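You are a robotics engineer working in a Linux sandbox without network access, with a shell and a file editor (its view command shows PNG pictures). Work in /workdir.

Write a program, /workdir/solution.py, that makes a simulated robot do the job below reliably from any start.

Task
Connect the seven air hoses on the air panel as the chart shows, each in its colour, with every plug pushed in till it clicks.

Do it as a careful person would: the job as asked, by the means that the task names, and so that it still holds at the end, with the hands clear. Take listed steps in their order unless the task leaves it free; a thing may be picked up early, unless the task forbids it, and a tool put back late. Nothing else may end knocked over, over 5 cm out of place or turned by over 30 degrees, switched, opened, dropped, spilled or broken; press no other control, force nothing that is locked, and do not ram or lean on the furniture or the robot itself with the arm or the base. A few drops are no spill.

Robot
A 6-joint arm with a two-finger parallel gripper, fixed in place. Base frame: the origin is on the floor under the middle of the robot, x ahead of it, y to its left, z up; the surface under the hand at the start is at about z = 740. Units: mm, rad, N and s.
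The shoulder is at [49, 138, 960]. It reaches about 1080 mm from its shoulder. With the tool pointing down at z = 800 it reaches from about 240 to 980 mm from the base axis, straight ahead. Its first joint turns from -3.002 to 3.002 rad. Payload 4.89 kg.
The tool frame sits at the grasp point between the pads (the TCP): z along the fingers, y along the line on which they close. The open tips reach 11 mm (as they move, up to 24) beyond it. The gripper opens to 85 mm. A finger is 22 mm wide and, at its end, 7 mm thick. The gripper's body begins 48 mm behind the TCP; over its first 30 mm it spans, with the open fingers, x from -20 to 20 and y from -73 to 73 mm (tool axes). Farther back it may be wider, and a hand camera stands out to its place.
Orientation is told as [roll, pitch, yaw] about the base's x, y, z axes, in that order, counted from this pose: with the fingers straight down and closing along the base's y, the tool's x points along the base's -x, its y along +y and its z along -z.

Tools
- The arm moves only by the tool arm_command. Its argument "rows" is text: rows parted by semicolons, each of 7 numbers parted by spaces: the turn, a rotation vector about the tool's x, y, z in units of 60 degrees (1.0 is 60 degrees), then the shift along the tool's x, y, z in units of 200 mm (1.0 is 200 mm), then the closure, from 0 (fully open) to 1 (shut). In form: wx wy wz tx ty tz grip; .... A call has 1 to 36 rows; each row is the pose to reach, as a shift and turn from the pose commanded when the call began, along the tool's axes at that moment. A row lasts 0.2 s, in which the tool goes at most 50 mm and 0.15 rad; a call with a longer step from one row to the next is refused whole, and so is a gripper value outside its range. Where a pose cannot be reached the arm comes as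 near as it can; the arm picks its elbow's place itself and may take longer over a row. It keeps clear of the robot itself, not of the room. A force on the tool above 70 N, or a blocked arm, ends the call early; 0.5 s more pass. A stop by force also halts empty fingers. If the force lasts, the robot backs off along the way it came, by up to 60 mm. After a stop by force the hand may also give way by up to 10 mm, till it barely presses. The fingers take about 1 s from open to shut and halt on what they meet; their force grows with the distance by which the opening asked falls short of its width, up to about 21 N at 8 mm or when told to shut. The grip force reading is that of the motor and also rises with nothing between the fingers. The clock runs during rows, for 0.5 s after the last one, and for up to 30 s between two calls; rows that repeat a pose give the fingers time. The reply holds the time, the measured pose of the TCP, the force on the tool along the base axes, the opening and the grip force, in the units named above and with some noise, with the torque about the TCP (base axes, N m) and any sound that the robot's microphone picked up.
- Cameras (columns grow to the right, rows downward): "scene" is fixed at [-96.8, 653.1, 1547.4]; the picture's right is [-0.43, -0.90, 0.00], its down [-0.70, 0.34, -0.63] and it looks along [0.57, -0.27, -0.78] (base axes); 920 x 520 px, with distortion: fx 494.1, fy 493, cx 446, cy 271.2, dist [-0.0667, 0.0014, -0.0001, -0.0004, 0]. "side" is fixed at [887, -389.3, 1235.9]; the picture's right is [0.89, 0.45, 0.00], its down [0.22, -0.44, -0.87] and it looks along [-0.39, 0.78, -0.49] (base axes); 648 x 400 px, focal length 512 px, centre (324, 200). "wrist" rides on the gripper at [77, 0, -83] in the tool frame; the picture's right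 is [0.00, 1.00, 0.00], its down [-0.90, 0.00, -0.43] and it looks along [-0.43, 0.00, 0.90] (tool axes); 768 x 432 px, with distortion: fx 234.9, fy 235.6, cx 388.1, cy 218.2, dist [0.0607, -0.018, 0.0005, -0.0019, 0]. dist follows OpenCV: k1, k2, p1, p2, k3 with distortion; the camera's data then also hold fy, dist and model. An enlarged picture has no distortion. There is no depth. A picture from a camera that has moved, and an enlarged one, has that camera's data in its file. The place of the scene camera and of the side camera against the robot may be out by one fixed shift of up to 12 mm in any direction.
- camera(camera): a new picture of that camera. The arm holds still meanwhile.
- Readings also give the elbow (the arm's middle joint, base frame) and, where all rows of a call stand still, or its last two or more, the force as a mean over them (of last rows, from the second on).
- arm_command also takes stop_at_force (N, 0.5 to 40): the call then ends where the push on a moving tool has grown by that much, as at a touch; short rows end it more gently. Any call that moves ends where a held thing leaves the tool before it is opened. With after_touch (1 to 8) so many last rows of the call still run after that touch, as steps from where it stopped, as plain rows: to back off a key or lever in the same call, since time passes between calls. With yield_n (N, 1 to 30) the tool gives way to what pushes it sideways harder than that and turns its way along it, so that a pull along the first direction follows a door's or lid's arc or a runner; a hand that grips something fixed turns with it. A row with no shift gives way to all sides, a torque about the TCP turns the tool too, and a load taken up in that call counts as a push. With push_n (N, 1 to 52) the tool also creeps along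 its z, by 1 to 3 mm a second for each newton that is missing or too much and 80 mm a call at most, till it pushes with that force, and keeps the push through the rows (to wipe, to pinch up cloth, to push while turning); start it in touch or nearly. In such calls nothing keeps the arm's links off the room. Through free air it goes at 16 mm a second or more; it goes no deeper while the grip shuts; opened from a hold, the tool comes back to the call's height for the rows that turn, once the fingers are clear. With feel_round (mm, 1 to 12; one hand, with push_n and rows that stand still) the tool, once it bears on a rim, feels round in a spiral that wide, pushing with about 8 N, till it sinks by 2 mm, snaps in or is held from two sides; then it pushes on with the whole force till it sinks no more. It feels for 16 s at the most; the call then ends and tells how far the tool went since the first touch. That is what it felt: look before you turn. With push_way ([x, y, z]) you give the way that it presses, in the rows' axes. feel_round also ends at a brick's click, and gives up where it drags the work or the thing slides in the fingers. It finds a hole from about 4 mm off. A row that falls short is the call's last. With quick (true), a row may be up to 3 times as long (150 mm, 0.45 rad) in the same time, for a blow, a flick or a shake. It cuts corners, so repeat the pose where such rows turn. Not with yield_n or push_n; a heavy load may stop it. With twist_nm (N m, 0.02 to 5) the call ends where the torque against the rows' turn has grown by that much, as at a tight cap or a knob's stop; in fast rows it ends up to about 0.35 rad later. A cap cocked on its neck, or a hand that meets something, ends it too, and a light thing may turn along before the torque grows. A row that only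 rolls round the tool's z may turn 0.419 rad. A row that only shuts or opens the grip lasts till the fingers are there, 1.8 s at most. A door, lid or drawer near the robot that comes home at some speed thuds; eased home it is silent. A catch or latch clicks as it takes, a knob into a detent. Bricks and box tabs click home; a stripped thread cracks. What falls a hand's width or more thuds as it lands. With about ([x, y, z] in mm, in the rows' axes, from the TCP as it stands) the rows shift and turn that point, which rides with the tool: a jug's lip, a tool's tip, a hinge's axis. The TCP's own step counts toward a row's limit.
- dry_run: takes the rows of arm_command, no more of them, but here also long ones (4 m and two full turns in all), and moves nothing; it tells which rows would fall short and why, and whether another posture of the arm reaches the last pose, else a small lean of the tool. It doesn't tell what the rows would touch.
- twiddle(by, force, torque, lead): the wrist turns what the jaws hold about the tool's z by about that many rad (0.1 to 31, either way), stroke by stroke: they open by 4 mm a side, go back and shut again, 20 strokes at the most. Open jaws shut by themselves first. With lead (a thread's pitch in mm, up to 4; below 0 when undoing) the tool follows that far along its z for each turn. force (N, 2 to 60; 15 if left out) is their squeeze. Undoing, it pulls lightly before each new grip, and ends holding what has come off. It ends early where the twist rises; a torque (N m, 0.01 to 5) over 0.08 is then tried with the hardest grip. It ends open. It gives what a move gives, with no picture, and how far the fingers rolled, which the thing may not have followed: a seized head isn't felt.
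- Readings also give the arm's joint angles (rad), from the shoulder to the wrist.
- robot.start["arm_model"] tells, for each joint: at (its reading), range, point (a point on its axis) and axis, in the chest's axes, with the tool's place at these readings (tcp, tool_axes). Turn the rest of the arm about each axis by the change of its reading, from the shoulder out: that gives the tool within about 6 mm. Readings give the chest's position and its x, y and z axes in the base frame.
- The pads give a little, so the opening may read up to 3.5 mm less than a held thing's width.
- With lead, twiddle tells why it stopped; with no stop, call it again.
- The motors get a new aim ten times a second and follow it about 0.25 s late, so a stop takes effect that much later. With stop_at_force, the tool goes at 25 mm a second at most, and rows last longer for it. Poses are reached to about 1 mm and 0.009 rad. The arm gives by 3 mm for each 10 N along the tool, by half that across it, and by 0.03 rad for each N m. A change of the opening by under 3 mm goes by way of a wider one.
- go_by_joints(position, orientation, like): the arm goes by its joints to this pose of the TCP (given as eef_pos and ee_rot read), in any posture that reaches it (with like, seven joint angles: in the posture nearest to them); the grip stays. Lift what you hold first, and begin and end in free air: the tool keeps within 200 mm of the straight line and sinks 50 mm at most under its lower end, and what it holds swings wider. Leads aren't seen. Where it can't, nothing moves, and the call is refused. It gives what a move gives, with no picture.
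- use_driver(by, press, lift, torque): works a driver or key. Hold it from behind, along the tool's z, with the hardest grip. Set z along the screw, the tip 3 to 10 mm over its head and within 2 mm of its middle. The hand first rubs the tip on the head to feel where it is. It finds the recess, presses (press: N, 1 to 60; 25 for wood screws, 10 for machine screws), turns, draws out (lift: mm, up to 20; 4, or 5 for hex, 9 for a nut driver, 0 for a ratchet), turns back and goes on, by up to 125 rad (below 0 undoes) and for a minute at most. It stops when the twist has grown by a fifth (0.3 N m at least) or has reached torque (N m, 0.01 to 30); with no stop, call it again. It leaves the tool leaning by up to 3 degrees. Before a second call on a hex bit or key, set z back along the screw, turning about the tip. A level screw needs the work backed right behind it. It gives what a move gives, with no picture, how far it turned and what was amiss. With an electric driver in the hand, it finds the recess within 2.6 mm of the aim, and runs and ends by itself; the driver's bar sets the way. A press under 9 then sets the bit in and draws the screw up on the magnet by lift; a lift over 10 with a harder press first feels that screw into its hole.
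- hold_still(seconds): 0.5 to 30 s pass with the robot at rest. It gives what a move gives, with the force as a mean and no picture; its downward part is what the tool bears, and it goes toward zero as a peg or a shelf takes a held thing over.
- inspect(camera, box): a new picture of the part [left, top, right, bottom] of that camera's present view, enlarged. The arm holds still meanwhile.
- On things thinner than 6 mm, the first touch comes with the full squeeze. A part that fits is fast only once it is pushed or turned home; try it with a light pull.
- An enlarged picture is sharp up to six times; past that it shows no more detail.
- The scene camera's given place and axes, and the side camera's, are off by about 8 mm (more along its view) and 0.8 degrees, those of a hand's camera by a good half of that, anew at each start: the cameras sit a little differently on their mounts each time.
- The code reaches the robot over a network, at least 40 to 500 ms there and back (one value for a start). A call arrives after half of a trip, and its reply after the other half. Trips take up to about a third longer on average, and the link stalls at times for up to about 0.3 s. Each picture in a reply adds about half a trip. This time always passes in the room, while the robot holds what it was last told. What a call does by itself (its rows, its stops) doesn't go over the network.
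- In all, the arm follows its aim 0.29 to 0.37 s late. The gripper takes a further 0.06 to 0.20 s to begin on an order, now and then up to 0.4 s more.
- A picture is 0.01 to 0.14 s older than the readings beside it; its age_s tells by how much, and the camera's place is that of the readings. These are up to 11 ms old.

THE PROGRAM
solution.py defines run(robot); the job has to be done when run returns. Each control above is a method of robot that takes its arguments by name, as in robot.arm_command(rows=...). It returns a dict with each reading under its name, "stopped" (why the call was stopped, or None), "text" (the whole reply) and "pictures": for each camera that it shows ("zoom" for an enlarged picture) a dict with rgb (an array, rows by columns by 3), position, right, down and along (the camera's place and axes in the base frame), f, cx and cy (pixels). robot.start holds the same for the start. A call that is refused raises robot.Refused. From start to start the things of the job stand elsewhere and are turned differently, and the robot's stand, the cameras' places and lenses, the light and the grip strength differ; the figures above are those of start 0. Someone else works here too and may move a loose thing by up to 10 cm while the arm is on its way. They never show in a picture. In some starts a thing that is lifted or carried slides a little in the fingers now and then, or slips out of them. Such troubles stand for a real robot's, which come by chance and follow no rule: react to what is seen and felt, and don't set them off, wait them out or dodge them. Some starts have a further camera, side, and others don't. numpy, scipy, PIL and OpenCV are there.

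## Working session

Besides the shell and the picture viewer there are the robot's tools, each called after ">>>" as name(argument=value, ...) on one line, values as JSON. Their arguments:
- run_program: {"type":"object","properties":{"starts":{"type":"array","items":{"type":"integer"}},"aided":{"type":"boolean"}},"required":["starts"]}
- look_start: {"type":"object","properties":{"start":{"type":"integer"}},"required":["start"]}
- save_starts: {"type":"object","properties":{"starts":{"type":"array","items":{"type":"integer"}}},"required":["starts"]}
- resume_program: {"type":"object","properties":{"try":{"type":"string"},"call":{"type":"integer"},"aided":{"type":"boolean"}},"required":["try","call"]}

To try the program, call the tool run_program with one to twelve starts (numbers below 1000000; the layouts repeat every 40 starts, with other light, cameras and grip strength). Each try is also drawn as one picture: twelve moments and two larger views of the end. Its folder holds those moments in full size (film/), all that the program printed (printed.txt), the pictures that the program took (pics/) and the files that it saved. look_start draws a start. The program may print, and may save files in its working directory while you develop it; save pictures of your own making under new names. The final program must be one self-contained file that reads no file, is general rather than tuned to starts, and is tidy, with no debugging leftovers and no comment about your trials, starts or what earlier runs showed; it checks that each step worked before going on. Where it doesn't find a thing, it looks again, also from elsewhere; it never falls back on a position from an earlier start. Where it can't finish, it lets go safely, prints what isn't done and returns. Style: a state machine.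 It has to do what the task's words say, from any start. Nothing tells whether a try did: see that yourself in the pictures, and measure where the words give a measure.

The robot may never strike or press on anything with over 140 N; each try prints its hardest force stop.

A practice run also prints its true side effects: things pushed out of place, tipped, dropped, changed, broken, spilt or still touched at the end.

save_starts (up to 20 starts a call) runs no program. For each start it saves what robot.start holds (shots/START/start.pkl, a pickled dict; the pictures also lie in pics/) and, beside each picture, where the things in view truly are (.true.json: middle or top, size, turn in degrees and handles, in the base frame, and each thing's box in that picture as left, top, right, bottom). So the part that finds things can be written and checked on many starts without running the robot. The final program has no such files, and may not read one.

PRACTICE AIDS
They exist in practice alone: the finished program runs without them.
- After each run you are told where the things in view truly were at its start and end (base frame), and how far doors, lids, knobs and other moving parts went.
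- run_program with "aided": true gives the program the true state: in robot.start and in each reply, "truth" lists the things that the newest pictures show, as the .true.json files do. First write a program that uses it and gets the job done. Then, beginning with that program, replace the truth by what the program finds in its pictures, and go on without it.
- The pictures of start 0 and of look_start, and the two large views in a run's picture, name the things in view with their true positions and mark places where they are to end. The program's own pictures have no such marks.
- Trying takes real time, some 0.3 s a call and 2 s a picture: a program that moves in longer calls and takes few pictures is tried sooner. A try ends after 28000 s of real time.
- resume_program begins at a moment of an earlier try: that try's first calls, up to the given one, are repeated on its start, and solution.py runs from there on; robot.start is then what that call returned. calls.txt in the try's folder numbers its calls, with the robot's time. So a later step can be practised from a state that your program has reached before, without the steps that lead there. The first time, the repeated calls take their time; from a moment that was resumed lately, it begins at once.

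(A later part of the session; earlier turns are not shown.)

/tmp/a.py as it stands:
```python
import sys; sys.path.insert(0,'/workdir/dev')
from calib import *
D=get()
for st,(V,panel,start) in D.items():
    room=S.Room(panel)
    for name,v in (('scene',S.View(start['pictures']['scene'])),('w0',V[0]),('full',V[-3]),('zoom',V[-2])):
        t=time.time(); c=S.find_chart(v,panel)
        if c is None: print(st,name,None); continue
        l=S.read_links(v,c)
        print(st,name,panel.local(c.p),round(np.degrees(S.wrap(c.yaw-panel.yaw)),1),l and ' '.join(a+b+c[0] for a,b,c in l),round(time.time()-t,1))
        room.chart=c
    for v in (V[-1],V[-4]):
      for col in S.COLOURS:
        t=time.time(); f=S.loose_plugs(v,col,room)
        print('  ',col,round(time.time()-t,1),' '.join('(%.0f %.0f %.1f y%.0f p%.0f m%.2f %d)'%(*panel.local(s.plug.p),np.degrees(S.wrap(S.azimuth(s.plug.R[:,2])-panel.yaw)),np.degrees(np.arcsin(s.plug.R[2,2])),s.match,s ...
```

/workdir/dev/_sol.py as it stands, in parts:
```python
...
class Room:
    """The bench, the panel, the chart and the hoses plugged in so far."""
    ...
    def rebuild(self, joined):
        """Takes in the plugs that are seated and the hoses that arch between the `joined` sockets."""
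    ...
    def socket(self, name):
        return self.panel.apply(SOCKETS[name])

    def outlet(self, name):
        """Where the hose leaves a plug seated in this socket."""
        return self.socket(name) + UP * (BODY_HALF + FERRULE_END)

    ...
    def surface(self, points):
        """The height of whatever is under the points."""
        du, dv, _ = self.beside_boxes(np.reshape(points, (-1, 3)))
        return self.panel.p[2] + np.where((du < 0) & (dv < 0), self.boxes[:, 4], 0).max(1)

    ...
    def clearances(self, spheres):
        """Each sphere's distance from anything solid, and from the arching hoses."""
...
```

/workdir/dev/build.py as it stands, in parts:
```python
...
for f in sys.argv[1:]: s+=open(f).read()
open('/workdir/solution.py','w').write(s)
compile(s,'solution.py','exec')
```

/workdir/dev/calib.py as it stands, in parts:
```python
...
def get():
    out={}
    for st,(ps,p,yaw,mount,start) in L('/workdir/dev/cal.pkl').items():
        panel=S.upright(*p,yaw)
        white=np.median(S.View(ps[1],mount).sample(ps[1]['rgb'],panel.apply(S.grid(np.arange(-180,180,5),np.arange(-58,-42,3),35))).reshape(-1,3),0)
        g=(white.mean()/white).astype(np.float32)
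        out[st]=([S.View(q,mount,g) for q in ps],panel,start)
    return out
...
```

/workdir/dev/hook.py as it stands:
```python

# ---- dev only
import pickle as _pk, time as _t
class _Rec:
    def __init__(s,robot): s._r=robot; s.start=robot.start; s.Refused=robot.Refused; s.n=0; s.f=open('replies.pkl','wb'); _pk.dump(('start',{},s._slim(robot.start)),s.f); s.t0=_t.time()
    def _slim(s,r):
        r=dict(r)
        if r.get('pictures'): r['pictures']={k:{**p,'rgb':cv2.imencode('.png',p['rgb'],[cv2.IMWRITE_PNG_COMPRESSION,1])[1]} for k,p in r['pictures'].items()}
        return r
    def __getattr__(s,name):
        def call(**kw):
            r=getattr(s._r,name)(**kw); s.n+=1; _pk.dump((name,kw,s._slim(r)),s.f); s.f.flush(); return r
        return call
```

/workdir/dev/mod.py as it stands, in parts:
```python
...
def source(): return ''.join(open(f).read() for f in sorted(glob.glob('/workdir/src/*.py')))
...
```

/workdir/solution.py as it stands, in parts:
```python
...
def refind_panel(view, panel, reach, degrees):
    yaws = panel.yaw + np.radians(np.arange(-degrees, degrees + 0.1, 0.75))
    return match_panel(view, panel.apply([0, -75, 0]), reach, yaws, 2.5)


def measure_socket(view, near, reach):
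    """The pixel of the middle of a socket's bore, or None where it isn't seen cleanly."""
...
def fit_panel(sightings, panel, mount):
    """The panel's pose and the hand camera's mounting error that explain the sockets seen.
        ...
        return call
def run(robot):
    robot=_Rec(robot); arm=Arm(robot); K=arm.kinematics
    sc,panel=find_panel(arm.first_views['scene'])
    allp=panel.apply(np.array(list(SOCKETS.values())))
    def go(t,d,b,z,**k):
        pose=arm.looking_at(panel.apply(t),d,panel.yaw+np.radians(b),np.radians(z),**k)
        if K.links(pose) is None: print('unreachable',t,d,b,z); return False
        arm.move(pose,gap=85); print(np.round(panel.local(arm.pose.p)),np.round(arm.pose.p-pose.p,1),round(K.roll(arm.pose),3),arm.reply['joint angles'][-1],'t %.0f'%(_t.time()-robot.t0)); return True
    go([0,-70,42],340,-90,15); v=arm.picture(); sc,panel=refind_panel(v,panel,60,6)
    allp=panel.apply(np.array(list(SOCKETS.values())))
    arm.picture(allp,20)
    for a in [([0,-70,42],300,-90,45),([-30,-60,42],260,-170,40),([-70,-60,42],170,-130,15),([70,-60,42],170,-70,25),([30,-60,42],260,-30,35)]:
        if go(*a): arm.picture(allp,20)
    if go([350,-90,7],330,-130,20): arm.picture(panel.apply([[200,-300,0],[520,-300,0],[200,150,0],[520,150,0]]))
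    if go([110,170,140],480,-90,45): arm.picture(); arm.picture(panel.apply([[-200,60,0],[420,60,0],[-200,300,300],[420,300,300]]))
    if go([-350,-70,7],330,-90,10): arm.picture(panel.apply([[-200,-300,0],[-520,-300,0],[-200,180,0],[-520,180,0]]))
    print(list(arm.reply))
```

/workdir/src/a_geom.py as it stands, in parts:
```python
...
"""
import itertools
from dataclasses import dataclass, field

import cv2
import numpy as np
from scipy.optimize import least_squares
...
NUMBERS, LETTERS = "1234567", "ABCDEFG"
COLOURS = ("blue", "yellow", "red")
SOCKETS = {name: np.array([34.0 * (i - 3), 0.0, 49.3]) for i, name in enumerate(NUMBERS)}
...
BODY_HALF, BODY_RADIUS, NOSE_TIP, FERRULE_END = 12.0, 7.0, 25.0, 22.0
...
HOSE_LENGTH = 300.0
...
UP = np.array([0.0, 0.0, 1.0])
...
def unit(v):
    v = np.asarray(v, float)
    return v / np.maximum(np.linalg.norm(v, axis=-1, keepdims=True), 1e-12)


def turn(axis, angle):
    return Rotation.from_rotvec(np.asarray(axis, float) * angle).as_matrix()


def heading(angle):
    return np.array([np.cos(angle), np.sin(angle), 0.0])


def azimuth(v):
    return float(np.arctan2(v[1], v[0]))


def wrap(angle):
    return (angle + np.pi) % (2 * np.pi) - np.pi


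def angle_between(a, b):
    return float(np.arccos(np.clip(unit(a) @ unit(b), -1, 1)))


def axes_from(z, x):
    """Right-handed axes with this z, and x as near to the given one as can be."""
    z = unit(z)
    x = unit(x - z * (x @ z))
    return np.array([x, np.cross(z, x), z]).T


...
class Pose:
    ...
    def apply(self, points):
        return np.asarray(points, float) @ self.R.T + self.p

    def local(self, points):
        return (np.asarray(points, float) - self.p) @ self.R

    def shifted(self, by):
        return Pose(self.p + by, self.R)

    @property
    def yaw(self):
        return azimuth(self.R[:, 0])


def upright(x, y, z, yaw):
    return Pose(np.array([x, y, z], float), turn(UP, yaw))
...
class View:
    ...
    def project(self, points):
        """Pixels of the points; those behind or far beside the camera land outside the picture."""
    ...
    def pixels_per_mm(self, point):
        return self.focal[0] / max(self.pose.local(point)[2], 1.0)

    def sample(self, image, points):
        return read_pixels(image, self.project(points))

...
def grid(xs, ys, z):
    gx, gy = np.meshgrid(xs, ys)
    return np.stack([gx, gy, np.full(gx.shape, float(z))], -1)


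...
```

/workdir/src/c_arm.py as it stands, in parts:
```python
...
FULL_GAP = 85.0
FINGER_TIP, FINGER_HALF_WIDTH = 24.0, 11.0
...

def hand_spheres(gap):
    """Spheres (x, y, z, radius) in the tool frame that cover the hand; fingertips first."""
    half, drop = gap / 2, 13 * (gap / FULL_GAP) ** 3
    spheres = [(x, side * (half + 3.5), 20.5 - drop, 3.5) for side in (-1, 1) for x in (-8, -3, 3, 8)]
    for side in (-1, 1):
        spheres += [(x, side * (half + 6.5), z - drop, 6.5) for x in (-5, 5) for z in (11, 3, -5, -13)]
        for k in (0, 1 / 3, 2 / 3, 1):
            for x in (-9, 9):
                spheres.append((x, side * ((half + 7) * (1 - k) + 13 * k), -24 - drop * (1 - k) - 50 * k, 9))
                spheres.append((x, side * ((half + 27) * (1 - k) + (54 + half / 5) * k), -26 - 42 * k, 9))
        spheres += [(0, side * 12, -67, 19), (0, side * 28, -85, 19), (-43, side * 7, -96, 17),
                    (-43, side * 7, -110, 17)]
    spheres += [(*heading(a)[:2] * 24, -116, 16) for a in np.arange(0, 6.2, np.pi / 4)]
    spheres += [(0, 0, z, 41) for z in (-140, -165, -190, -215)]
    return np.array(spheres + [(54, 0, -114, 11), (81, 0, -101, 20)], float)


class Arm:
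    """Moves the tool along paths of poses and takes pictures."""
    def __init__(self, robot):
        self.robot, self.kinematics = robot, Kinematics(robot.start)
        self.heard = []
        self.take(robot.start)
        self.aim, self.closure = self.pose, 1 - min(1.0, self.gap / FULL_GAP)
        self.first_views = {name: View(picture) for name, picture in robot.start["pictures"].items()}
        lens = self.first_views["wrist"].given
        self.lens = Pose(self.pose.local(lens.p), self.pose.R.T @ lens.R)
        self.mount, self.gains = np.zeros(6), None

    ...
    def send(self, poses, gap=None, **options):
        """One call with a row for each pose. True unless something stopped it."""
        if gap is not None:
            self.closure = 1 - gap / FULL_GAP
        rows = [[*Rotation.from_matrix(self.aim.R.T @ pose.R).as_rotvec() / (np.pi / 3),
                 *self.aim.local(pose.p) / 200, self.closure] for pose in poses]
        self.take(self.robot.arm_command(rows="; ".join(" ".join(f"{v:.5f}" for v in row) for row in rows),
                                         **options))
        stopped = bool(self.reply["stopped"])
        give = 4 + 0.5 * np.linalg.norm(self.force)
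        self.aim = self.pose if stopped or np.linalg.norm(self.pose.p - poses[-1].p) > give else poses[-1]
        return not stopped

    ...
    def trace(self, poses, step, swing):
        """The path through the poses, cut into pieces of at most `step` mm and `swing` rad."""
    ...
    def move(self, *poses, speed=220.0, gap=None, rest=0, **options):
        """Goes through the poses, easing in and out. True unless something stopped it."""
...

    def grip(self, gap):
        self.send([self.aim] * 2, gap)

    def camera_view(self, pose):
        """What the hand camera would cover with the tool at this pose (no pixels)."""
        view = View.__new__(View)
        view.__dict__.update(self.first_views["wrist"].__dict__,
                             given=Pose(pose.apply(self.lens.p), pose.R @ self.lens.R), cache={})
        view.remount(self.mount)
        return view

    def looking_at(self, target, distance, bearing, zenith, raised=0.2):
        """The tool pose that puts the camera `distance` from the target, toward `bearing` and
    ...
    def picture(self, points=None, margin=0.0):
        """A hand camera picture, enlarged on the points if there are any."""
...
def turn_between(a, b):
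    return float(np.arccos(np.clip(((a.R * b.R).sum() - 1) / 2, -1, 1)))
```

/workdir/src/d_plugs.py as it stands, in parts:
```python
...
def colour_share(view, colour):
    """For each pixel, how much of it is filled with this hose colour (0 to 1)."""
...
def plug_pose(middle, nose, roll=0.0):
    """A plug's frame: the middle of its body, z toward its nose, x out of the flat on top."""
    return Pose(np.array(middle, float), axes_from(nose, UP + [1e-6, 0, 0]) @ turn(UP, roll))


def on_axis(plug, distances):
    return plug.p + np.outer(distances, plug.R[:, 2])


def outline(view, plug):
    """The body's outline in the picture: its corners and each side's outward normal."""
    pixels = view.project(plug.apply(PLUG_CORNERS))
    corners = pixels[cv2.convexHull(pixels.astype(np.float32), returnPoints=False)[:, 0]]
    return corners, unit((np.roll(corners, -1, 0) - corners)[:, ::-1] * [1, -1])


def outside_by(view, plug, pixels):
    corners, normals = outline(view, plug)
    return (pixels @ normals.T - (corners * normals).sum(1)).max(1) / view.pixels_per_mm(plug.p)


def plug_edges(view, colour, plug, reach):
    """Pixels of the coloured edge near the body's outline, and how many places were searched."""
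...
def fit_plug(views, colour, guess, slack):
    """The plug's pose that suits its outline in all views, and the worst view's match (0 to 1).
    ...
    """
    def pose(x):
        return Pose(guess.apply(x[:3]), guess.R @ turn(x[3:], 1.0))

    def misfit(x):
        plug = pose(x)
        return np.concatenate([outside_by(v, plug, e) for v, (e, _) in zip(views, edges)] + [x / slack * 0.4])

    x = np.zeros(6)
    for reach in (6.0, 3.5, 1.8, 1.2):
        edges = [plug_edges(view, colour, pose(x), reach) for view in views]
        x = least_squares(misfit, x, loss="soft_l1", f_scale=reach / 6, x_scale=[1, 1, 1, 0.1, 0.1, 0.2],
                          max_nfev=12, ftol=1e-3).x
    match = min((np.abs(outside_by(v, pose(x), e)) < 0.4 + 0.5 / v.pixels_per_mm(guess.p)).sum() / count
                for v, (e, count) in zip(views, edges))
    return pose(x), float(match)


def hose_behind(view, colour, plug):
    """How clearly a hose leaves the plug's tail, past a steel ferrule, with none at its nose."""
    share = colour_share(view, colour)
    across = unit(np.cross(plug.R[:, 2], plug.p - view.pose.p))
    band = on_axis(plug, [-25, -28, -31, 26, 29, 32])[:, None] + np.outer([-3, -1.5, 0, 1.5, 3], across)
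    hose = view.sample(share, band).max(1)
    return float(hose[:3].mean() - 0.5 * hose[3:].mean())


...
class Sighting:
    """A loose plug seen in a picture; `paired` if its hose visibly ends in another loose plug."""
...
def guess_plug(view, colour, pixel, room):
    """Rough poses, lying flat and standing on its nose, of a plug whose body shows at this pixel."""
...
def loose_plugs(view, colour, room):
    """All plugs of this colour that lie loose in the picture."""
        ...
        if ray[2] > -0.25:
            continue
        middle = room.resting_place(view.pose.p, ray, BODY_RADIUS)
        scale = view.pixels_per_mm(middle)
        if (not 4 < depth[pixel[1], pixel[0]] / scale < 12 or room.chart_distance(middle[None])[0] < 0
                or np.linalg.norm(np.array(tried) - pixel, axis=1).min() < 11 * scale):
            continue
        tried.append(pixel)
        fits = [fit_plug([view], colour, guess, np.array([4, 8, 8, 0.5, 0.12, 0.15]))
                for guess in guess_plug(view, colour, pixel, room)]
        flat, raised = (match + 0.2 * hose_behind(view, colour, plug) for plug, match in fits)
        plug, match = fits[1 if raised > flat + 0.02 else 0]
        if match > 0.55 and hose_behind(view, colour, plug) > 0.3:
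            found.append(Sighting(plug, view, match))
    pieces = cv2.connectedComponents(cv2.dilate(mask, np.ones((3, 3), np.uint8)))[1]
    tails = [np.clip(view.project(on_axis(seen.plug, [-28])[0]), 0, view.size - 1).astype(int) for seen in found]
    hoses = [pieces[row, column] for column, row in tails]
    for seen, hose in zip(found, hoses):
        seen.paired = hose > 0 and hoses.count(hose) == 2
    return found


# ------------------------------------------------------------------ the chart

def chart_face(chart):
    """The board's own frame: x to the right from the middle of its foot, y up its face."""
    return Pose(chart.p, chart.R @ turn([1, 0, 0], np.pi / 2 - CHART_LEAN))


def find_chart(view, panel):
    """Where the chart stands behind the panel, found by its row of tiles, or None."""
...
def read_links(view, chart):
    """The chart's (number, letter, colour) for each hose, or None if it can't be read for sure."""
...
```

```bash
cd /workdir && python3 - <<'EOF'
s=open('src/a_geom.py').read()
s=s.replace('''import itertools
from dataclasses import dataclass, field
''','''import itertools
from dataclasses import dataclass
from enum import Enum, auto
from functools import lru_cache
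''')
s=s.replace('''    def shifted(self, by):
        return Pose(self.p + by, self.R)
''','''    def shifted(self, by):
        return Pose(self.p + by, self.R)

    def carrying(self, other):
        return Pose(self.apply(other.p), self.R @ other.R)

    def seeing(self, other):
        return Pose(self.local(other.p), self.R.T @ other.R)
''')
s=s.replace('''def azimuth(v):''','''def level(v):
    return np.array([v[0], v[1], 0.0])


def azimuth(v):''')
open('src/a_geom.py','w').write(s)

s=open('src/c_arm.py').read()
s=s.replace('''def hand_spheres(gap):''','''@lru_cache(maxsize=None)
def hand_spheres(gap):''')
s=s.replace('''    for side in (-1, 1):
        spheres += [(x, side * (half + 6.5)''','''    spheres += [(x, side * (half + y), FINGER_TIP - drop, 0) for side in (-1, 1) for y in (0, 7)
                for x in (-FINGER_HALF_WIDTH, FINGER_HALF_WIDTH)]
    for side in (-1, 1):
        spheres += [(x, side * (half + 6.5)''')
s=s.replace('''        lens = self.first_views["wrist"].given
        self.lens = Pose(self.pose.local(lens.p), self.pose.R.T @ lens.R)
''','''        self.lens = self.pose.seeing(self.first_views["wrist"].given)
''')
s=s.replace('give = 4 + 0.5','give = 3 + 0.4')
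s=s.replace('''    def grip(self, gap):
        self.send([self.aim] * 2, gap)
''','''    def home_in(self, goal, way_back, distances, point, **options):
        """Closes in on the goal in stages, making good the error of a point that rides with the tool.

        Returns the shift that makes the error good, or None if something stopped the tool.
        """
        shift = np.zeros(3)
        for distance in distances:
            stage = goal.shifted(way_back * distance)
            if not self.move(stage.shifted(shift), speed=55, **options):
                return None
            shift += stage.apply(point) - self.pose.apply(point)
        return shift

    def grip(self, gap):
        self.send([self.aim] * 2, gap)
''')
s=s.replace('''        view.__dict__.update(self.first_views["wrist"].__dict__,
                             given=Pose(pose.apply(self.lens.p), pose.R @ self.lens.R), cache={})''','''        view.__dict__.update(self.first_views["wrist"].__dict__, given=pose.carrying(self.lens), cache={})''')
open('src/c_arm.py','w').write(s)

s=open('src/d_plugs.py').read()
a=s.index('        fits = [fit_plug([view], colour, guess'); b=s.index('        if match > 0.55 and hose_behind')
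s=s[:a]+'''        flat, raised = guess_plug(view, colour, pixel, room)
        fits = [fit_plug([view], colour, flat, np.array([0.5, 8, 8, 0.5, 0.01, 0.03])),
                fit_plug([view], colour, raised, np.array([3, 8, 3, 0.5, 0.15, 0.2]))]
        flat, raised = (match + 0.3 * hose_behind(view, colour, plug) for plug, match in fits)
        plug, match = fits[1 if raised > flat + 0.12 else 0]
'''+s[b:]
s=s.replace('''

# ------------------------------------------------------------------ the chart
''','''

def locate_plug(first, view, colour, room):
    """The plug of an earlier sighting, placed in space by a second picture; None if it has moved or is hidden."""
    best = None
    for second in loose_plugs(view, colour, room):
        eyes = np.array([first.view.pose.p, view.pose.p])
        rays = unit(np.array([first.plug.p, second.plug.p]) - eyes)
        depths = np.linalg.lstsq(rays.T * [1, -1], eyes[1] - eyes[0], rcond=None)[0]
        nearest = eyes + rays * depths[:, None]
        if np.linalg.norm(nearest[0] - nearest[1]) > 4 or np.linalg.norm(nearest[1] - second.plug.p) > 45:
            continue
        for pitch, roll in itertools.product((0.0, 0.45, 0.9, 1.3), (0.0, np.pi / 6)):
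            nose = unit(level(second.plug.R[:, 2])) * np.cos(pitch) - UP * np.sin(pitch)
            plug, match = fit_plug([first.view, view], colour, plug_pose(nearest.mean(0), nose, roll),
                                   np.array([5, 5, 5, 0.6, 0.6, 0.5]))
            if best is None or match > best.match:
                best = Sighting(plug, view, match)
            if match > 0.95:
                break
    return best if best is not None and best.match > 0.55 else None


# ------------------------------------------------------------------ the chart
''')
open('src/d_plugs.py','w').write(s)
EOF
cat > src/f_plan.py <<'EOF'


# ------------------------------------------------------------------ planning

@dataclass
class Grasp:
    pose: Pose
    gap: float
    cost: float
    slant: float

    @property
    def plugs_in(self):
        """Whether the hand clears the panel when it holds the plug nose down."""
        return self.slant <= np.radians(51)

    def stand_off(self, distance=45.0):
        return self.pose.shifted(-self.pose.R[:, 2] * distance)


@dataclass
class Hold:
    """A plug in the hand: its pose in the tool frame, and the socket its hose's other end is in."""
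    plug: Pose
    tether: str = None

    def tool_pose(self, middle, nose, side):
        """The tool pose that has the plug at `middle`, pointing along `nose`, the hand toward `side`."""
        R = axes_from(nose, side) @ axes_from(self.plug.R[:, 2], -UP).T
        return Pose(middle - R @ self.plug.p, R)

    def dangling_tip(self, pose):
        """Where the nose of the other plug hangs while the hose hangs free."""
        plug = pose.carrying(self.plug)
        nose = plug.R[:, 2]
        down = max(0.0, -nose[2])
        away = unit(level(pose.R[:, 2] * down - nose * (1 - down)))
        return plug.p + away * 55 - UP * (HOSE_LENGTH + 28 - 56 * down)


class Planner:
    """Chooses poses and paths that the arm reaches and that touch nothing."""

    def __init__(self, arm, room):
        self.arm, self.room = arm, room

    def clearance(self, pose, gap, load=(), spare=14.0):
        """The least distance from solid things and from hoses; far below zero if out of reach."""
        links = self.arm.kinematics.links(pose, spare)
        if links is None:
            return -1e3, -1e3
        hand = hand_spheres(round(gap))
        solid, soft = self.room.clearances(np.r_[np.c_[pose.apply(hand[:, :3]), hand[:, 3]], links,
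                                                 np.reshape(load, (-1, 4))])
        return solid.min(), soft.min()

    def path_cost(self, poses, gap, hold=None, dangling=False):
        """Grows with a path's length and with its nearness to hoses; infinite if it can't be taken."""
        path = self.arm.trace(poses, 25, 0.15)
        done = np.cumsum([0] + [np.linalg.norm(b.p - a.p) + 100 * turn_between(a, b) for a, b in zip(path, path[1:])])
        cost, solids = done[-1], []
        for pose in path:
            load = []
            if hold:
                plug = pose.carrying(hold.plug)
                load = [(*point, 6) for point in on_axis(plug, [-16, 0, 19])]
                if dangling:
                    load += [(*(hold.dangling_tip(pose) + UP * z), 22) for z in range(22, 260, 40)]
                if hold.tether:
                    cost += 40 * max(0.0, self.hose_needed(hold.tether, plug) - HOSE_LENGTH + 25)
            solid, soft = self.clearance(pose, gap, load, spare=3.0)
            if solid < -100 and solids:
                return np.inf
            solids.append(solid)
            cost += (12 if dangling else 3) * max(0.0, 20 - soft)
        needed = np.minimum(15, np.minimum(solids[0] + 0.2 * done, solids[-1] + 0.2 * (done[-1] - done)))
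        return cost if np.all(np.array(solids) >= needed - 1) else np.inf

    def hose_needed(self, tether, plug):
        """About how much hose it takes to reach from a seated plug to this one without pulling."""
        start, end = self.room.outlet(tether), on_axis(plug, [-FERRULE_END])[0]
        bends = np.array([angle_between(UP, end - start), angle_between(plug.R[:, 2], end - start)])
        return np.linalg.norm(end - start) + 16 * (bends - np.sin(bends)).sum()

    def route(self, goal, gap, hold=None, dangling=False):
        """The poses to pass on the way to the goal, or None."""
        start, panel = self.arm.aim, self.room.panel

        def raised(pose, height, front):
            pull = max(0.0, panel.local(pose.p)[1] - front)
            return pose.shifted(UP * max(0.0, height - pose.p[2]) - panel.R[:, 1] * pull)

        options = [[goal]]
        for front, rise in itertools.product((np.inf, -130, -240), (0, 50, 100, 160, 240)):
            height = max(start.p[2], goal.p[2]) + rise
            options.append([raised(start, height, front), raised(goal, height, front), goal])
        options.sort(key=lambda poses: sum(np.linalg.norm(b.p - a.p) for a, b in zip([start] + poses, poses)))
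        best, least = None, np.inf
        for poses in options:
            if sum(np.linalg.norm(b.p - a.p) for a, b in zip([start] + poses, poses)) < least - 150:
                cost = self.path_cost([start] + poses, gap, hold, dangling)
                if cost < least:
                    best, least = poses, cost
        return best

    def viewpoints(self, target, distance, zenith, bearing=-np.pi / 2):
        """Tool poses to look at the target from, the nearest to the wish first."""
        changes = itertools.product((0, 50, 110), np.radians([0, 12, -12, 25]), np.radians([0, -30, 30, -60, 60]))
        for farther, lower, aside in sorted(changes, key=lambda c: c[0] / 200 + abs(c[1]) + abs(c[2]) / 2):
            pose = self.arm.looking_at(target, distance + farther, self.room.panel.yaw + bearing + aside,
                                       min(zenith + lower, 1.15))
            if min(self.clearance(pose, FULL_GAP)) > 25:
                yield pose

    def grasp(self, seen, slants):
        """The best way to take the plug with the tool at one of these angles to its nose, or None."""
        plug, best = seen.plug, None
        nose = plug.R[:, 2]
        colourful = np.minimum(sum(colour_share(seen.view, colour) for colour in COLOURS), 1)
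        options = []
        for (slant, extra), roll, side in itertools.product(slants.items(), GRASP_ROLLS, (1, -1)):
            top = turn(nose, roll) @ axes_from(nose, UP)[:, 0]
            slant = np.radians(slant)
            z, x = nose * np.cos(slant) - top * np.sin(slant), nose * np.sin(slant) + top * np.cos(slant)
            R = axes_from(z, x * side)
            if z[2] < -0.4 and (side > 0 or slant > np.radians(60)):
                options.append((extra + 25 * abs(R[2, 1]) + abs(roll) + (side < 0), len(options), slant, top, R))
        for base, _, slant, top, R in sorted(options):
            if best is not None and base >= best.cost:
                break
            for gap, narrow in ((32.0, 0.0), (24.0, 2.0)):
                grasp = self.deepest_grasp(plug, slant, top, R, gap)
                if grasp is None:
                    continue
                tips = grid([-10, -5, 0, 5, 10], np.r_[-7:0:2, 1:8:2], FINGER_TIP).reshape(-1, 3)
                tips[:, 1] += np.sign(tips[:, 1]) * gap / 2
                grasp.cost += base + narrow + 20 * seen.view.sample(colourful, grasp.pose.apply(tips)).mean()
                if best is None or grasp.cost < best.cost:
                    best = grasp
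        return best

    def deepest_grasp(self, plug, slant, top, R, gap):
        """Slides the fingers down over the plug as far as there is room."""
        along = 8.5 - FINGER_HALF_WIDTH * np.sin(slant) if slant < np.radians(60) else 0.0
        for bite in np.arange(10, 3.9 if slant < np.radians(60) else 0.9, -0.5):
            tip = plug.p + plug.R[:, 2] * along - top * (bite - FINGER_HALF_WIDTH * abs(np.cos(slant)))
            grasp = Grasp(Pose(tip - R[:, 2] * FINGER_TIP, R), gap, 0.4 * (10 - bite), slant)
            solid, soft = self.clearance(grasp.pose, gap)
            if solid < -bite:
                return None
            if solid >= 1.3:
                away, away_soft = self.clearance(grasp.stand_off(), gap, spare=6.0)
                grasp.cost += 0.15 * max(0.0, 20 - min(soft, away_soft))
                return grasp if away > 4 else None
        return None

    def lean(self, hold, name):
        """The side the hand leans to while it plugs into this socket, or None."""
        wish = np.pi if name in NUMBERS else -np.pi / 2
        options = []
        for change in np.radians(range(-70, 71, 10)):
            side = heading(self.room.panel.yaw + wish + change)
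            seated = hold.tool_pose(self.room.socket(name) + UP * BODY_HALF, -UP, side)
            solid, soft = np.min([self.clearance(pose, 24) for pose in
                                  (seated, seated.shifted(UP * 45), seated.shifted(-seated.R[:, 2] * 60))], axis=0)
            if solid > -2:
                options.append((10 * abs(change) + 3 * max(0.0, 2 - solid) + 0.2 * max(0.0, 15 - soft), change, side))
        return min(options)[2] if options else None


GRASP_ROLLS = np.radians([0, 8, -8, 16, -16, 24, -24, 40, -40, 60, -60, 90, -90, 135, -135, 180])
# Angles between the tool and the plug's nose, in degrees, each with what speaks against it.
PLUGGING_SLANTS = {45: 0.0, 40: 1.0, 49: 1.5, 34: 3.0}
MOVING_SLANTS = {90: 0.0, 75: 0.5, 105: 0.5, 62: 1.0, 120: 1.5, 135: 2.5}
EOF
cat > src/g_job.py <<'EOF'


# ------------------------------------------------------------------ the job

# Where the nose of a hose's free plug is set down while its other plug goes into a lettered socket.
LANDINGS = {"A": (-390, -40), "B": (-350, -40), "C": (-255, -245), "D": (-150, -250),
            "E": (-145, -52), "F": (-110, -52), "G": (-60, -52)}
# Parts of the bench to search: u, v and radius.
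ZONES = [(-320, -50, 240), (300, -70, 230), (0, -150, 220), (-330, 170, 200), (330, 130, 200),
         (-540, -80, 220), (500, -100, 200)]
# Views that calibrate the hand camera: target (u, v), distance, bearing and zenith in degrees.
CALIBRATION_VIEWS = [((0, -70), 330, -90, 15), ((0, -70), 300, -90, 45), ((-30, -60), 260, -170, 40),
                     ((-70, -60), 190, -130, 18), ((70, -60), 190, -70, 25), ((30, -60), 260, -30, 35)]
# Where to try a plug that meets a socket's rim: toward the hand and to its side.
POKES = [(0, 0), (2, 0), (-2, 0), (0, 2), (0, -2), (4, 0), (-4, 0), (2, 2), (-2, -2), (2, -2), (-2, 2), (6, 0), (-6, 0)]
TRIES_PER_HOSE = 10


class State(Enum):
    FIND_PANEL = auto()
    CALIBRATE = auto()
    READ_CHART = auto()
    NEXT_HOSE = auto()
    SEARCH = auto()
    SIGHT = auto()
    GRASP = auto()
    MOVE_HOSE = auto()
    CARRY = auto()
    INSERT = auto()
    RELEASE = auto()
    RECOVER = auto()
    FINISH = auto()
    DONE = auto()


class Setback(Exception):
    """A step didn't work."""


class Job:
    """The state machine. Each state is the method of its name and returns the next state."""

    def __init__(self, robot):
        self.arm = Arm(robot)
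        self.room = self.planner = None
        self.links, self.waiting, self.joined = [], [], []
        self.number = self.letter = self.colour = None
        self.expected = self.seen = self.hold = self.side = None
        self.zones, self.setbacks = list(ZONES), 0

    def run(self, state=State.FIND_PANEL):
        while state is not State.DONE:
            state = self.step(state)

    def step(self, state):
        try:
            return getattr(self, state.name.lower())()
        except (Setback, self.arm.robot.Refused) as trouble:
            print(f"{state.name}: {trouble}")
            self.setbacks += 1
            return State.RECOVER

    # ---- helpers

    @property
    def tether(self):
        return self.letter if self.letter in self.room.plugged else None

    @property
    def target(self):
        return self.number if self.tether else self.letter

    def on_panel(self, u, v):
        """The point of the panel or the bench at (u, v)."""
        point = self.room.panel.apply([u, v, 0])
        return np.r_[point[:2], self.room.surface(point)[0]]

    def go(self, *poses, **options):
        if not self.arm.move(*poses, **options):
            raise Setback("the arm was stopped on its way")
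        if self.hold and self.arm.gap < 10:
            raise Setback("the plug slipped out of the fingers")

    def travel(self, goal, gap=None, dangling=False, speed=220.0, rest=1):
        widest = max(self.arm.gap, gap or 0)
        route = self.planner.route(goal, widest, self.hold, dangling)
        if route is None:
            raise Setback("there is no clear way")
        self.go(*route, gap=gap, speed=speed, rest=rest)

    def view_from(self, target, distance, zenith, bearing=-np.pi / 2):
        """Brings the hand camera to see the target. False if the arm can't get there."""
        for pose in itertools.islice(self.planner.viewpoints(target, distance, zenith, bearing), 3):
            route = self.planner.route(pose, FULL_GAP)
            if route is not None:
                self.go(*route, gap=FULL_GAP, rest=1)
                return True
        return False

    def picture_of(self, middle, radius):
        return self.arm.picture([middle + heading(a) * radius for a in np.arange(8) * np.pi / 4], 10)

    def best_grasp(self, seen):
        return self.planner.grasp(seen, PLUGGING_SLANTS) or self.planner.grasp(seen, MOVING_SLANTS)

    def candidates(self, view):
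        """The loose plugs in the picture that can belong to the hose in work."""
        found = loose_plugs(view, self.colour, self.room)
        if self.tether:
            return [seen for seen in found if not seen.paired
                    and np.linalg.norm(seen.plug.p - self.room.outlet(self.tether)) < HOSE_LENGTH + 30]
        return found

    # ---- states

    def find_panel(self):
        score, panel = max((find_panel(view) for view in self.arm.first_views.values()), key=lambda f: f[0])
        self.room = Room(panel)
        self.planner = Planner(self.arm, self.room)
        self.view_from(panel.apply([0, -20, 40]), 450, 0.3)
        view = self.arm.picture()
        score, self.room.panel = refind_panel(view, panel, 70, 6)
        bar = self.room.panel.apply(grid(np.arange(-180, 180, 5), np.arange(-58, -42, 3), 35))
        white = np.median(view.sample(view.rgb, bar).reshape(-1, 3), axis=0) + 1
        self.arm.gains = view.gains = (white.mean() / white).astype(np.float32)
        view.cache.clear()
        self.room.chart = find_chart(view, self.room.panel)
        return State.CALIBRATE

    def calibrate(self):
        """Measures the sockets from several sides; that places both the panel and the hand camera."""
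        room, sightings, errors = self.room, [], []
        for (u, v), distance, bearing, zenith in CALIBRATION_VIEWS:
            if not self.view_from(room.panel.apply([u, v, 42]), distance, np.radians(zenith), np.radians(bearing)):
                continue
            view = self.arm.picture([room.socket(name) for name in SOCKETS], 25)
            if not sightings:
                room.panel = refind_panel(view, room.panel, 20, 3)[1]
            pixels = {name: measure_socket(view, room.socket(name), 9) for name in SOCKETS}
            sightings += [(view, name, pixel) for name, pixel in pixels.items() if pixel is not None]
            if len(sightings) >= 5:
                room.panel, self.arm.mount, errors = fit_panel(sightings, room.panel, self.arm.mount)
        if len(errors) < 25 or np.median(errors) > 0.6:
            raise Setback("the sockets were not measured well enough")
        return State.READ_CHART

    def read_chart(self):
        room = self.room
        for distance, zenith, bearing in ((430, 45, -90), (380, 55, -110), (380, 35, -70), (520, 40, -90)):
            middle = chart_face(room.chart).apply([0, 120, 0]) if room.chart else room.panel.apply([50, 200, 110])
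            if not self.view_from(middle, distance, np.radians(zenith), np.radians(bearing)):
                continue
            view = self.arm.picture(middle, 210)
            chart = find_chart(view, room.panel)
            room.chart = chart or room.chart
            self.links = chart and read_links(view, chart)
            if self.links:
                self.waiting = self.links[::-1]
                return State.NEXT_HOSE
        raise Setback("the chart could not be read")

    def next_hose(self):
        """Works from 7 down to 1, so that the hand can lean over the sockets that are still empty."""
        if not self.waiting:
            return State.FINISH
        self.number, self.letter, self.colour = self.waiting.pop(0)
        self.setbacks = 0
        return State.SEARCH

    def search(self):
        for zone in list(self.zones):
            middle = self.on_panel(*zone[:2])
            if not self.view_from(middle, 390, 0.3):
                continue
            options = [(self.best_grasp(seen), seen) for seen in self.candidates(self.picture_of(middle, zone[2]))]
            options = [(grasp.cost + 20 * (not grasp.plugs_in), seen) for grasp, seen in options if grasp]
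            if options:
                self.expected = min(options, key=lambda option: option[0])[1].plug.p
                self.zones.sort(key=lambda other: other != zone)
                return State.SIGHT
        raise Setback(f"no {self.colour} plug was found that the hand can take")

    def sight(self):
        """A close look, from the side, at where the plug should be."""
        if self.view_from(self.expected, 250, np.radians(42)):
            found = self.candidates(self.picture_of(self.expected, 110))
            if found:
                self.seen = min(found, key=lambda seen: np.linalg.norm(seen.plug.p - self.expected))
                return State.GRASP
        self.setbacks += 0.5
        return State.SEARCH

    def grasp(self):
        arm, seen = self.arm, self.seen
        self.expected = seen.plug.p
        grasp = self.best_grasp(seen)
        for _ in range(3):
            if grasp is None:
                raise Setback("the hand can't get at the plug")
            self.travel(grasp.stand_off(), gap=grasp.gap)
            seen = locate_plug(self.seen, arm.picture(seen.plug.p, 55), self.colour, self.room)
            if seen is None:
                raise Setback("the plug is no longer where it was seen")
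            grasp = self.best_grasp(seen)
            if grasp and turn_between(grasp.pose, arm.aim) < 0.35:
                break
        else:
            raise Setback("the plug doesn't keep its place")
        self.go(grasp.stand_off(25), gap=grasp.gap, speed=100)
        shift = arm.home_in(grasp.pose, -grasp.pose.R[:, 2], (12, 4), UP * FINGER_TIP)
        arm.move(grasp.pose.shifted(shift), speed=20)
        arm.grip(0)
        if not 11.5 < arm.gap < 18:
            raise Setback("the fingers missed the plug")
        held = arm.pose.seeing(seen.plug)
        self.hold = Hold(Pose(held.p * [1, 0, 1], axes_from(held.R[:, 2] * [1, 0, 1], -UP)), self.tether)
        self.side = self.planner.lean(self.hold, self.target) if grasp.plugs_in else None
        return State.MOVE_HOSE if self.side is None else State.CARRY

    def lift(self):
        """Lifts the plug till the rest of its hose hangs free."""
        arm, hold, panel = self.arm, self.hold, self.room.panel
        plug = arm.aim.carrying(hold.plug)
        nose = unit(level(plug.R[:, 2]))
        for pull, swing in itertools.product((0, 60, 120, 180), (0, 0.4, -0.4)):
            top = hold.tool_pose(plug.p + UP * (HOSE_LENGTH + 85) - panel.R[:, 1] * pull, turn(UP, swing) @ nose, UP)
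            first = arm.aim.shifted(UP * 20 - panel.R[:, 1] * pull / 12)
            if np.isfinite(self.planner.path_cost([first, top], arm.gap, hold)):
                return self.go(first, top, speed=130)
        raise Setback("there is no room to lift the hose")

    def lay_out(self, landing, goal):
        """Sets the dangling plug down on `landing`, then draws the hose out till the tool is at the goal."""
        hold = self.hold
        touch = goal.shifted(landing - hold.dangling_tip(goal))
        self.travel(touch.shifted(UP * 35), dangling=True, speed=150, rest=6)
        across, down = level(goal.p - touch.p), UP * (goal.p[2] - touch.p[2])
        self.go(touch, *[touch.shifted(across * np.sin(a) + down * (0.1 * np.sin(a) + 0.9 * (1 - np.cos(a))))
                         for a in np.linspace(0, np.pi / 2, 7)[1:]], speed=100)

    def move_hose(self):
        """Lays the plug down where the hand can take it the way a socket needs."""
        arm, hold = self.arm, self.hold
        self.lift()
        place, nose = self.on_panel(-290, -130), self.room.panel.R[:, 0]
        goal = hold.tool_pose(place + UP * (BODY_RADIUS + 1), nose, UP)
        self.lay_out(place - nose * 270, goal.shifted(UP * 25))
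        arm.move(goal, speed=25, stop_at_force=8)
        self.hold = None
        arm.grip(30)
        self.go(arm.aim.shifted(-arm.aim.R[:, 2] * 50), speed=100)
        self.expected = place
        return State.SIGHT

    def carry(self):
        above = self.hold.tool_pose(self.room.socket(self.target) + UP * (NOSE_TIP + 25), -UP, self.side)
        if self.tether:
            self.go(self.arm.aim.shifted(UP * 30), speed=60)
            self.travel(above, speed=120)
        else:
            self.lift()
            self.expected = self.on_panel(*LANDINGS[self.letter])
            self.lay_out(self.expected, above)
        return State.INSERT

    def insert(self):
        arm, hold, mouth = self.arm, self.hold, self.room.socket(self.target)
        tip = on_axis(hold.plug, [NOSE_TIP])[0]
        arm.picture(arm.pose.apply(hold.plug.p), 32)
        for k, (toward, aside) in enumerate(POKES):
            aim = mouth + self.side * toward + np.cross(UP, self.side) * aside
            touch = hold.tool_pose(aim + UP * NOSE_TIP, -UP, self.side)
            shift = arm.home_in(touch, UP, (5, 2.5) if k else (13, 6, 2.5), tip)
            if shift is None:
                raise Setback("the arm was stopped over the socket")
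            touch = touch.shifted(shift)
            arm.move(touch.shifted(-UP * 4), speed=20, rest=2)
            sunk = mouth[2] - arm.pose.apply(tip)[2]
            print("poke", toward, aside, np.round(self.room.panel.local(arm.pose.apply(tip)) - SOCKETS[self.target], 1), arm.force)
            if arm.force[2] < 7:
                break
            arm.move(touch.shifted(UP * 3), speed=40)
        else:
            raise Setback("the plug didn't find the socket")
        arm.heard.clear()
        for beyond in (2, 5):
            arm.move(touch.shifted(-UP * (NOSE_TIP - BODY_HALF + beyond)), speed=20, rest=2)
            print("push", np.round(self.room.panel.local(arm.pose.apply(tip)) - SOCKETS[self.target], 1), arm.force, arm.heard)
            if arm.heard:
                return State.RELEASE
        raise Setback("the plug didn't click in")

    def release(self):
        arm = self.arm
        self.room.plugged[self.target] = self.colour
        if self.hold.tether:
            self.joined.append((self.letter, self.number))
        self.room.rebuild(self.joined)
        self.hold = None
        arm.move(arm.pose, speed=30)
        arm.grip(24)
        self.go(arm.aim.shifted(-arm.aim.R[:, 2] * 60), speed=90)
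        return State.NEXT_HOSE if self.number in self.room.plugged else State.SIGHT

    def recover(self):
        arm = self.arm
        if self.hold:
            return State.FINISH
        arm.grip(max(arm.gap, 28))
        arm.move(arm.aim.shifted(-arm.aim.R[:, 2] * 40), speed=80)
        if not self.links:
            return State.FINISH
        return State.SIGHT if self.setbacks < 3 else State.FINISH

    def finish(self):
        for number, letter, colour in self.links:
            if (letter, number) not in self.joined:
                print(f"Not done: {colour} hose {number}-{letter}")
        return State.DONE
EOF
cat > dev/x_run.py <<'EOF'

import io as _io, os as _os, traceback as _tb
exec(open('/workdir/dev/opts.py').read()) if False else None
class _P(_pk.Pickler):
    def persistent_id(s,o):
        if isinstance(o,type) and globals().get(o.__name__) is o and o.__module__==Pose.__module__: return ('cls',o.__name__)
        if isinstance(o,_Rec): return ('robot',)
        if isinstance(o,State): return ('state',o.name)
class _U(_pk.Unpickler):
    def persistent_load(s,i): return globals()[i[1]] if i[0]=='cls' else s.robot if i[0]=='robot' else State[i[1]]
def _watch(job,tag,uv=(0,-80),size=330):
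    r=job.arm.robot
    for cam in OPT.get('cams',('side','scene')):
        if cam not in job.arm.first_views: continue
        v=job.arm.first_views[cam]; c=job.room.panel.apply([*uv,90]); px=v.project(c); h=size*v.pixels_per_mm(c); hy=h*v.size[1]/v.size[0]
        box=[int(max(0,px[0]-h)),int(max(0,px[1]-hy)),int(min(v.size[0],px[0]+h)),int(min(v.size[1],px[1]+hy))]
        try: cv2.imwrite(f'w{r.n:03d}_{tag}_{cam}.jpg',r.inspect(camera=cam,box=box)['pictures']['zoom']['rgb'][:,:,::-1])
        except Exception as e: print('watch',e)
def _pl(job,plug): return '(%.1f %.1f %.1f) yaw %.0f pitch %.0f'%(*job.room.panel.local(plug.p),np.degrees(wrap(azimuth(plug.R[:,2])-job.room.panel.yaw)),-np.degrees(np.arcsin(plug.R[2,2])))
def run(robot):
    import sys
    out=sys.stdout; sys.stdout=open('log.txt','w',buffering=1)
    np.set_printoptions(suppress=True,precision=2,linewidth=160)
    robot=_Rec(robot)
    if OPT.get('resume'):
        u=_U(open(OPT['resume'],'rb')); u.robot=robot; job,state,robot.n=u.load()
        for k,v in Job(type('R',(),{'start':_pk.load(open('/workdir/shots/0/start.pkl','rb'))})).__dict__.items(): job.__dict__.setdefault(k,v)
    else: job,state=Job(robot),State.FIND_PANEL
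    _os.makedirs('st',exist_ok=True)
    for name in ('locate_plug',):
        def wrapped(*a,_f=globals()[name]):
            s=_f(*a); print('   located',s and (_pl(job,s.plug),round(s.match,2))); return s
        globals()[name]=wrapped
    steps=0
    try:
        while state is not State.DONE:
            print(f'[{robot.n}] t={job.arm.reply["clock"]:.0f} real={_t.time()-robot.t0:.0f} {state.name} {job.number}-{job.letter}',
                  _pl(job,job.seen.plug)+' m%.2f'%job.seen.match if state is State.GRASP else ('held %s slant %.0f gap %.1f'%(job.hold.plug.p,np.degrees(np.arccos(job.hold.plug.R[2,2])),job.arm.gap) if job.hold else ''))
            if state.name in OPT.get('watch',()) and job.room: _watch(job,state.name)
            for v in list(job.arm.first_views.values())+([job.seen.view] if job.seen else []): v.cache.clear()
            if state.name in ('NEXT_HOSE','SIGHT','CARRY','INSERT','RECOVER','MOVE_HOSE','FINISH','CHECK','SEARCH'):
                with open(f'st/{robot.n:03d}_{state.name}.pkl','wb') as f: _P(f).dump((job,state,robot.n))
            if state is State.NEXT_HOSE and len(job.joined)>=OPT.get('hoses',99): break
            steps+=1
            if steps>OPT.get('steps',999): break
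            state=job.step(state)
    except Exception: print(_tb.format_exc()); print(_tb.format_exc()[-400:],file=out)
    sys.stdout=out
    print('joined',job.joined,'clock',job.arm.reply['clock'],'real %.0f'%(_t.time()-robot.t0))
EOF
sed -i '/opts.py/d' dev/x_run.py
cat > dev/mk.py <<'EOF'
import sys; sys.path.insert(0,'/workdir/dev'); import mod
opt=eval('dict(%s)'%(sys.argv[1] if len(sys.argv)>1 else ''))
src=mod.source(); i=src.find('\ndef run(robot):')
s=(src[:i] if i>0 else src)+open('/workdir/dev/hook.py').read()+'\nOPT=%r\n'%opt+open('/workdir/dev/x_run.py').read()
for f in sys.argv[2:]: s+=open(f).read()
open('/workdir/solution.py','w').write(s); compile(s,'solution.py','exec')
EOF
python3 dev/mk.py "hoses=2,watch=('INSERT','SIGHT','NEXT_HOSE')" && cp /tmp/a.py dev/t_det.py && python3 dev/t_det.py | grep -v '^[0-9]' | head -14
```

```text
   blue 0.1 (-284 -57 1.9 y38 p-0 m0.95 0) (-312 -24 5.4 y41 p0 m0.92 0)
   yellow 0.2 (-325 -198 7.0 y19 p-0 m1.00 0) (-225 159 20.3 y55 p-35 m0.90 0)
   red 0.1 (-273 -142 4.5 y26 p-0 m0.95 0) (-308 -110 -4.3 y20 p0 m1.00 0)
   blue 0.2 (266 -193 6.9 y177 p-2 m1.00 1) (265 -237 7.0 y177 p0 m1.00 1) (295 -4 7.2 y174 p-0 m1.00 1) (303 39 7.0 y170 p-0 m1.00 1)
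   yellow 0.2 (287 -99 6.8 y-168 p-1 m1.00 1) (277 -57 6.8 y-169 p-2 m1.00 1) (144 11 26.6 y120 p-53 m0.58 0) (172 407 7.0 y119 p0 m0.75 0)
   red 0.0 
   blue 0.2 (-256 -55 6.3 y0 p0 m0.85 1) (-257 -11 6.4 y0 p0 m0.93 1)
   yellow 0.3 (-255 -229 0.9 y6 p0 m0.90 1) (-259 -185 1.8 y6 p0 m0.93 1) (-307 39 6.7 y-9 p0 m1.00 1) (-301 83 6.7 y-9 p0 m1.00 1)
   red 0.1 (-263 -133 -0.0 y6 p0 m0.92 1) (-268 -89 1.7 y6 p0 m0.92 1)
   blue 0.0 
   yellow 0.2 (-256 -228 6.7 y6 p5 m0.94 0) (-266 -186 2.8 y6 p3 m0.86 0)
   red 0.1 (-265 -134 5.2 y5 p4 m0.88 0)
   blue 0.1 (-303 -63 6.8 y-15 p0 m1.00 1) (-292 -21 6.9 y-15 p0 m1.00 1)
   yellow 0.2 (-286 -201 6.8 y20 p2 m0.99 0) (-261 90 6.8 y2 p0 m0.83 1) (-259 46 6.8 y3 p0 m0.83 1)
```

```bash
cd /workdir && python3 - <<'EOF'
s=open('src/d_plugs.py').read()
a=s.index('    def pose(x):\n        return Pose(guess.apply'); b=s.index('def hose_behind')
s=s[:a]+'''    def pose(x):
        return Pose(guess.apply(x[:3]), guess.R @ turn(x[3:6], 1.0))

    def errors(x):
        """In mm; the last unknown is by how many pixels blur has eaten into the outline."""
        return [outside_by(view, pose(x), pixels) + x[6] / scale
                for view, (pixels, _), scale in zip(views, edges, scales)]

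    def misfit(x):
        error = np.concatenate(errors(x))
        return np.r_[error / (1 + (error * 6 / reach) ** 2) ** 0.3, x[:6] / slack * 0.4, x[6] * 0.8]

    x, scales = np.zeros(7), [view.pixels_per_mm(guess.p) for view in views]
    for reach in (6.0, 3.5, 1.8, 1.2):
        edges = [plug_edges(view, colour, pose(x), reach) for view in views]
        x = least_squares(misfit, x, x_scale=[1, 1, 1, 0.1, 0.1, 0.2, 1], max_nfev=12, ftol=1e-3).x
    match = min((np.abs(error) < 0.4 + 0.5 / scale).sum() / count
                for error, (_, count), scale in zip(errors(x), edges, scales))
    return pose(x), float(match)


'''+s[b:]
open('src/d_plugs.py','w').write(s)
EOF
python3 dev/t_det.py | grep -v '^[0-9]' | cut -c1-230; python3 dev/mk.py "hoses=2,watch=('INSERT','SIGHT','NEXT_HOSE')"
```

```text
   blue 0.1 (-285 -59 7.0 y38 p-0 m0.95 0) (-313 -25 7.0 y41 p-0 m0.93 0)
   yellow 0.2 (-325 -198 7.0 y19 p-0 m1.00 0) (-225 159 19.9 y56 p-37 m0.77 0)
   red 0.1 (-274 -142 7.0 y26 p0 m1.00 0) (-310 -110 7.0 y20 p0 m1.00 0)
   blue 0.2 (266 -193 7.0 y177 p-0 m1.00 1) (265 -237 7.0 y177 p0 m1.00 1) (295 -4 7.0 y174 p-0 m1.00 1) (303 39 7.0 y171 p-0 m1.00 1)
   yellow 0.2 (287 -100 7.0 y-167 p0 m1.00 1) (277 -57 7.0 y-168 p0 m1.00 1) (143 9 28.6 y96 p-56 m0.92 0) (172 407 7.0 y119 p0 m0.75 0)
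   red 0.0 
   blue 0.2 (-257 -55 7.0 y0 p-0 m0.95 1) (-256 -11 7.0 y0 p0 m0.95 1)
   yellow 0.3 (-256 -227 7.0 y6 p0 m0.92 1) (-261 -184 7.0 y6 p-0 m0.92 1) (-307 39 7.0 y-8 p-0 m1.00 1) (-301 83 7.0 y-8 p-0 m1.00 1)
   red 0.1 (-265 -133 7.0 y6 p-0 m0.93 1) (-269 -89 7.0 y6 p-0 m0.95 1)
   blue 0.0 
   yellow 0.2 (-255 -228 6.9 y5 p0 m0.90 0) (-259 -185 6.9 y6 p0 m0.85 0)
   red 0.1 (-262 -134 6.9 y6 p0 m0.87 0)
   blue 0.1 (-303 -63 7.0 y-15 p-0 m1.00 1) (-292 -21 7.0 y-15 p-0 m1.00 1)
   yellow 0.3 (-286 -201 7.0 y20 p0 m1.00 0) (-259 89 7.0 y2 p0 m0.85 1) (-257 45 7.0 y3 p-0 m0.83 1)
   red 0.1 (-249 -155 7.0 y16 p-0 m0.92 1) (-262 -113 7.0 y16 p-0 m0.97 1)
   blue 0.2 (239 -215 7.0 y164 p0 m1.00 1) (250 -173 7.0 y165 p-0 m1.00 1) (276 -1 7.0 y-143 p-0 m0.90 1) (250 27 17.2 y-158 p-23 m1.00 1)
   yellow 0.2 (300 -119 7.0 y158 p0 m1.00 1) (316 -78 7.0 y158 p0 m1.00 1)
   red 0.1 
   blue 0.1 (-283 -66 7.0 y-8 p0 m1.00 1) (-277 -22 7.0 y-7 p0 m1.00 1)
   yellow 0.3 (-308 -235 7.0 y-35 p-0 m0.85 1) (-285 -199 7.0 y-33 p-0 m0.72 1) (-252 14 7.0 y4 p-0 m0.85 1) (-256 58 7.0 y5 p0 m0.83 1)
   red 0.1 (-250 -147 7.0 y-0 p-0 m0.88 0) (-251 -104 7.0 y0 p-0 m0.93 0)
   blue 0.2 (250 -208 7.0 y149 p0 m0.97 0) (204 119 7.0 y153 p-0 m0.83 1) (224 158 7.0 y153 p-0 m0.84 1)
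   yellow 0.2 (283 -106 7.0 y164 p-0 m0.97 1) (295 -64 7.0 y164 p-0 m1.00 1)
   red 0.0 
   blue 0.1 (-264 -66 7.0 y5 p-0 m0.95 1) (-267 -22 7.0 y5 p0 m0.98 1)
   yellow 0.3 (-272 -233 7.0 y-16 p-0 m0.85 1) (-261 -191 7.0 y-16 p-0 m0.85 1) (-273 16 7.0 y2 p0 m0.87 1) (-273 60 7.0 y2 p0 m0.80 1) (-146 9 37.3 y74 p-63 m0.85 0)
   red 0.1 (-287 -146 7.0 y-5 p0 m0.85 1) (-283 -103 7.0 y-6 p0 m0.98 1)
   blue 0.2 (267 -208 7.0 y162 p-0 m0.96 0) (273 -17 7.0 y159 p0 m0.94 1) (288 24 7.0 y159 p0 m0.84 1)
   yellow 0.2 (298 -122 7.0 y169 p0 m0.99 1) (307 -79 7.0 y168 p-0 m1.00 1)
   red 0.0 
   blue 0.1 (-264 -66 7.0 y-9 p0 m1.00 1) (-257 -23 7.0 y-9 p0 m0.98 1)
   yellow 0.3 (-275 -213 7.0 y-11 p-0 m0.92 1) (-284 -256 7.0 y-11 p-0 m0.93 1) (-243 126 7.0 y-1 p0 m0.97 1) (-242 170 7.0 y-1 p0 m1.00 1)
   red 0.1 (-314 -163 7.0 y-11 p0 m1.00 1) (-306 -120 7.0 y-11 p-0 m1.00 1)
   blue 0.1 (-109 199 6.9 y154 p0 m0.75 0)
   yellow 0.2 (-283 -257 6.9 y-11 p0 m0.85 0) (-275 -214 6.9 y-11 p0 m0.88 0)
   red 0.1 
```

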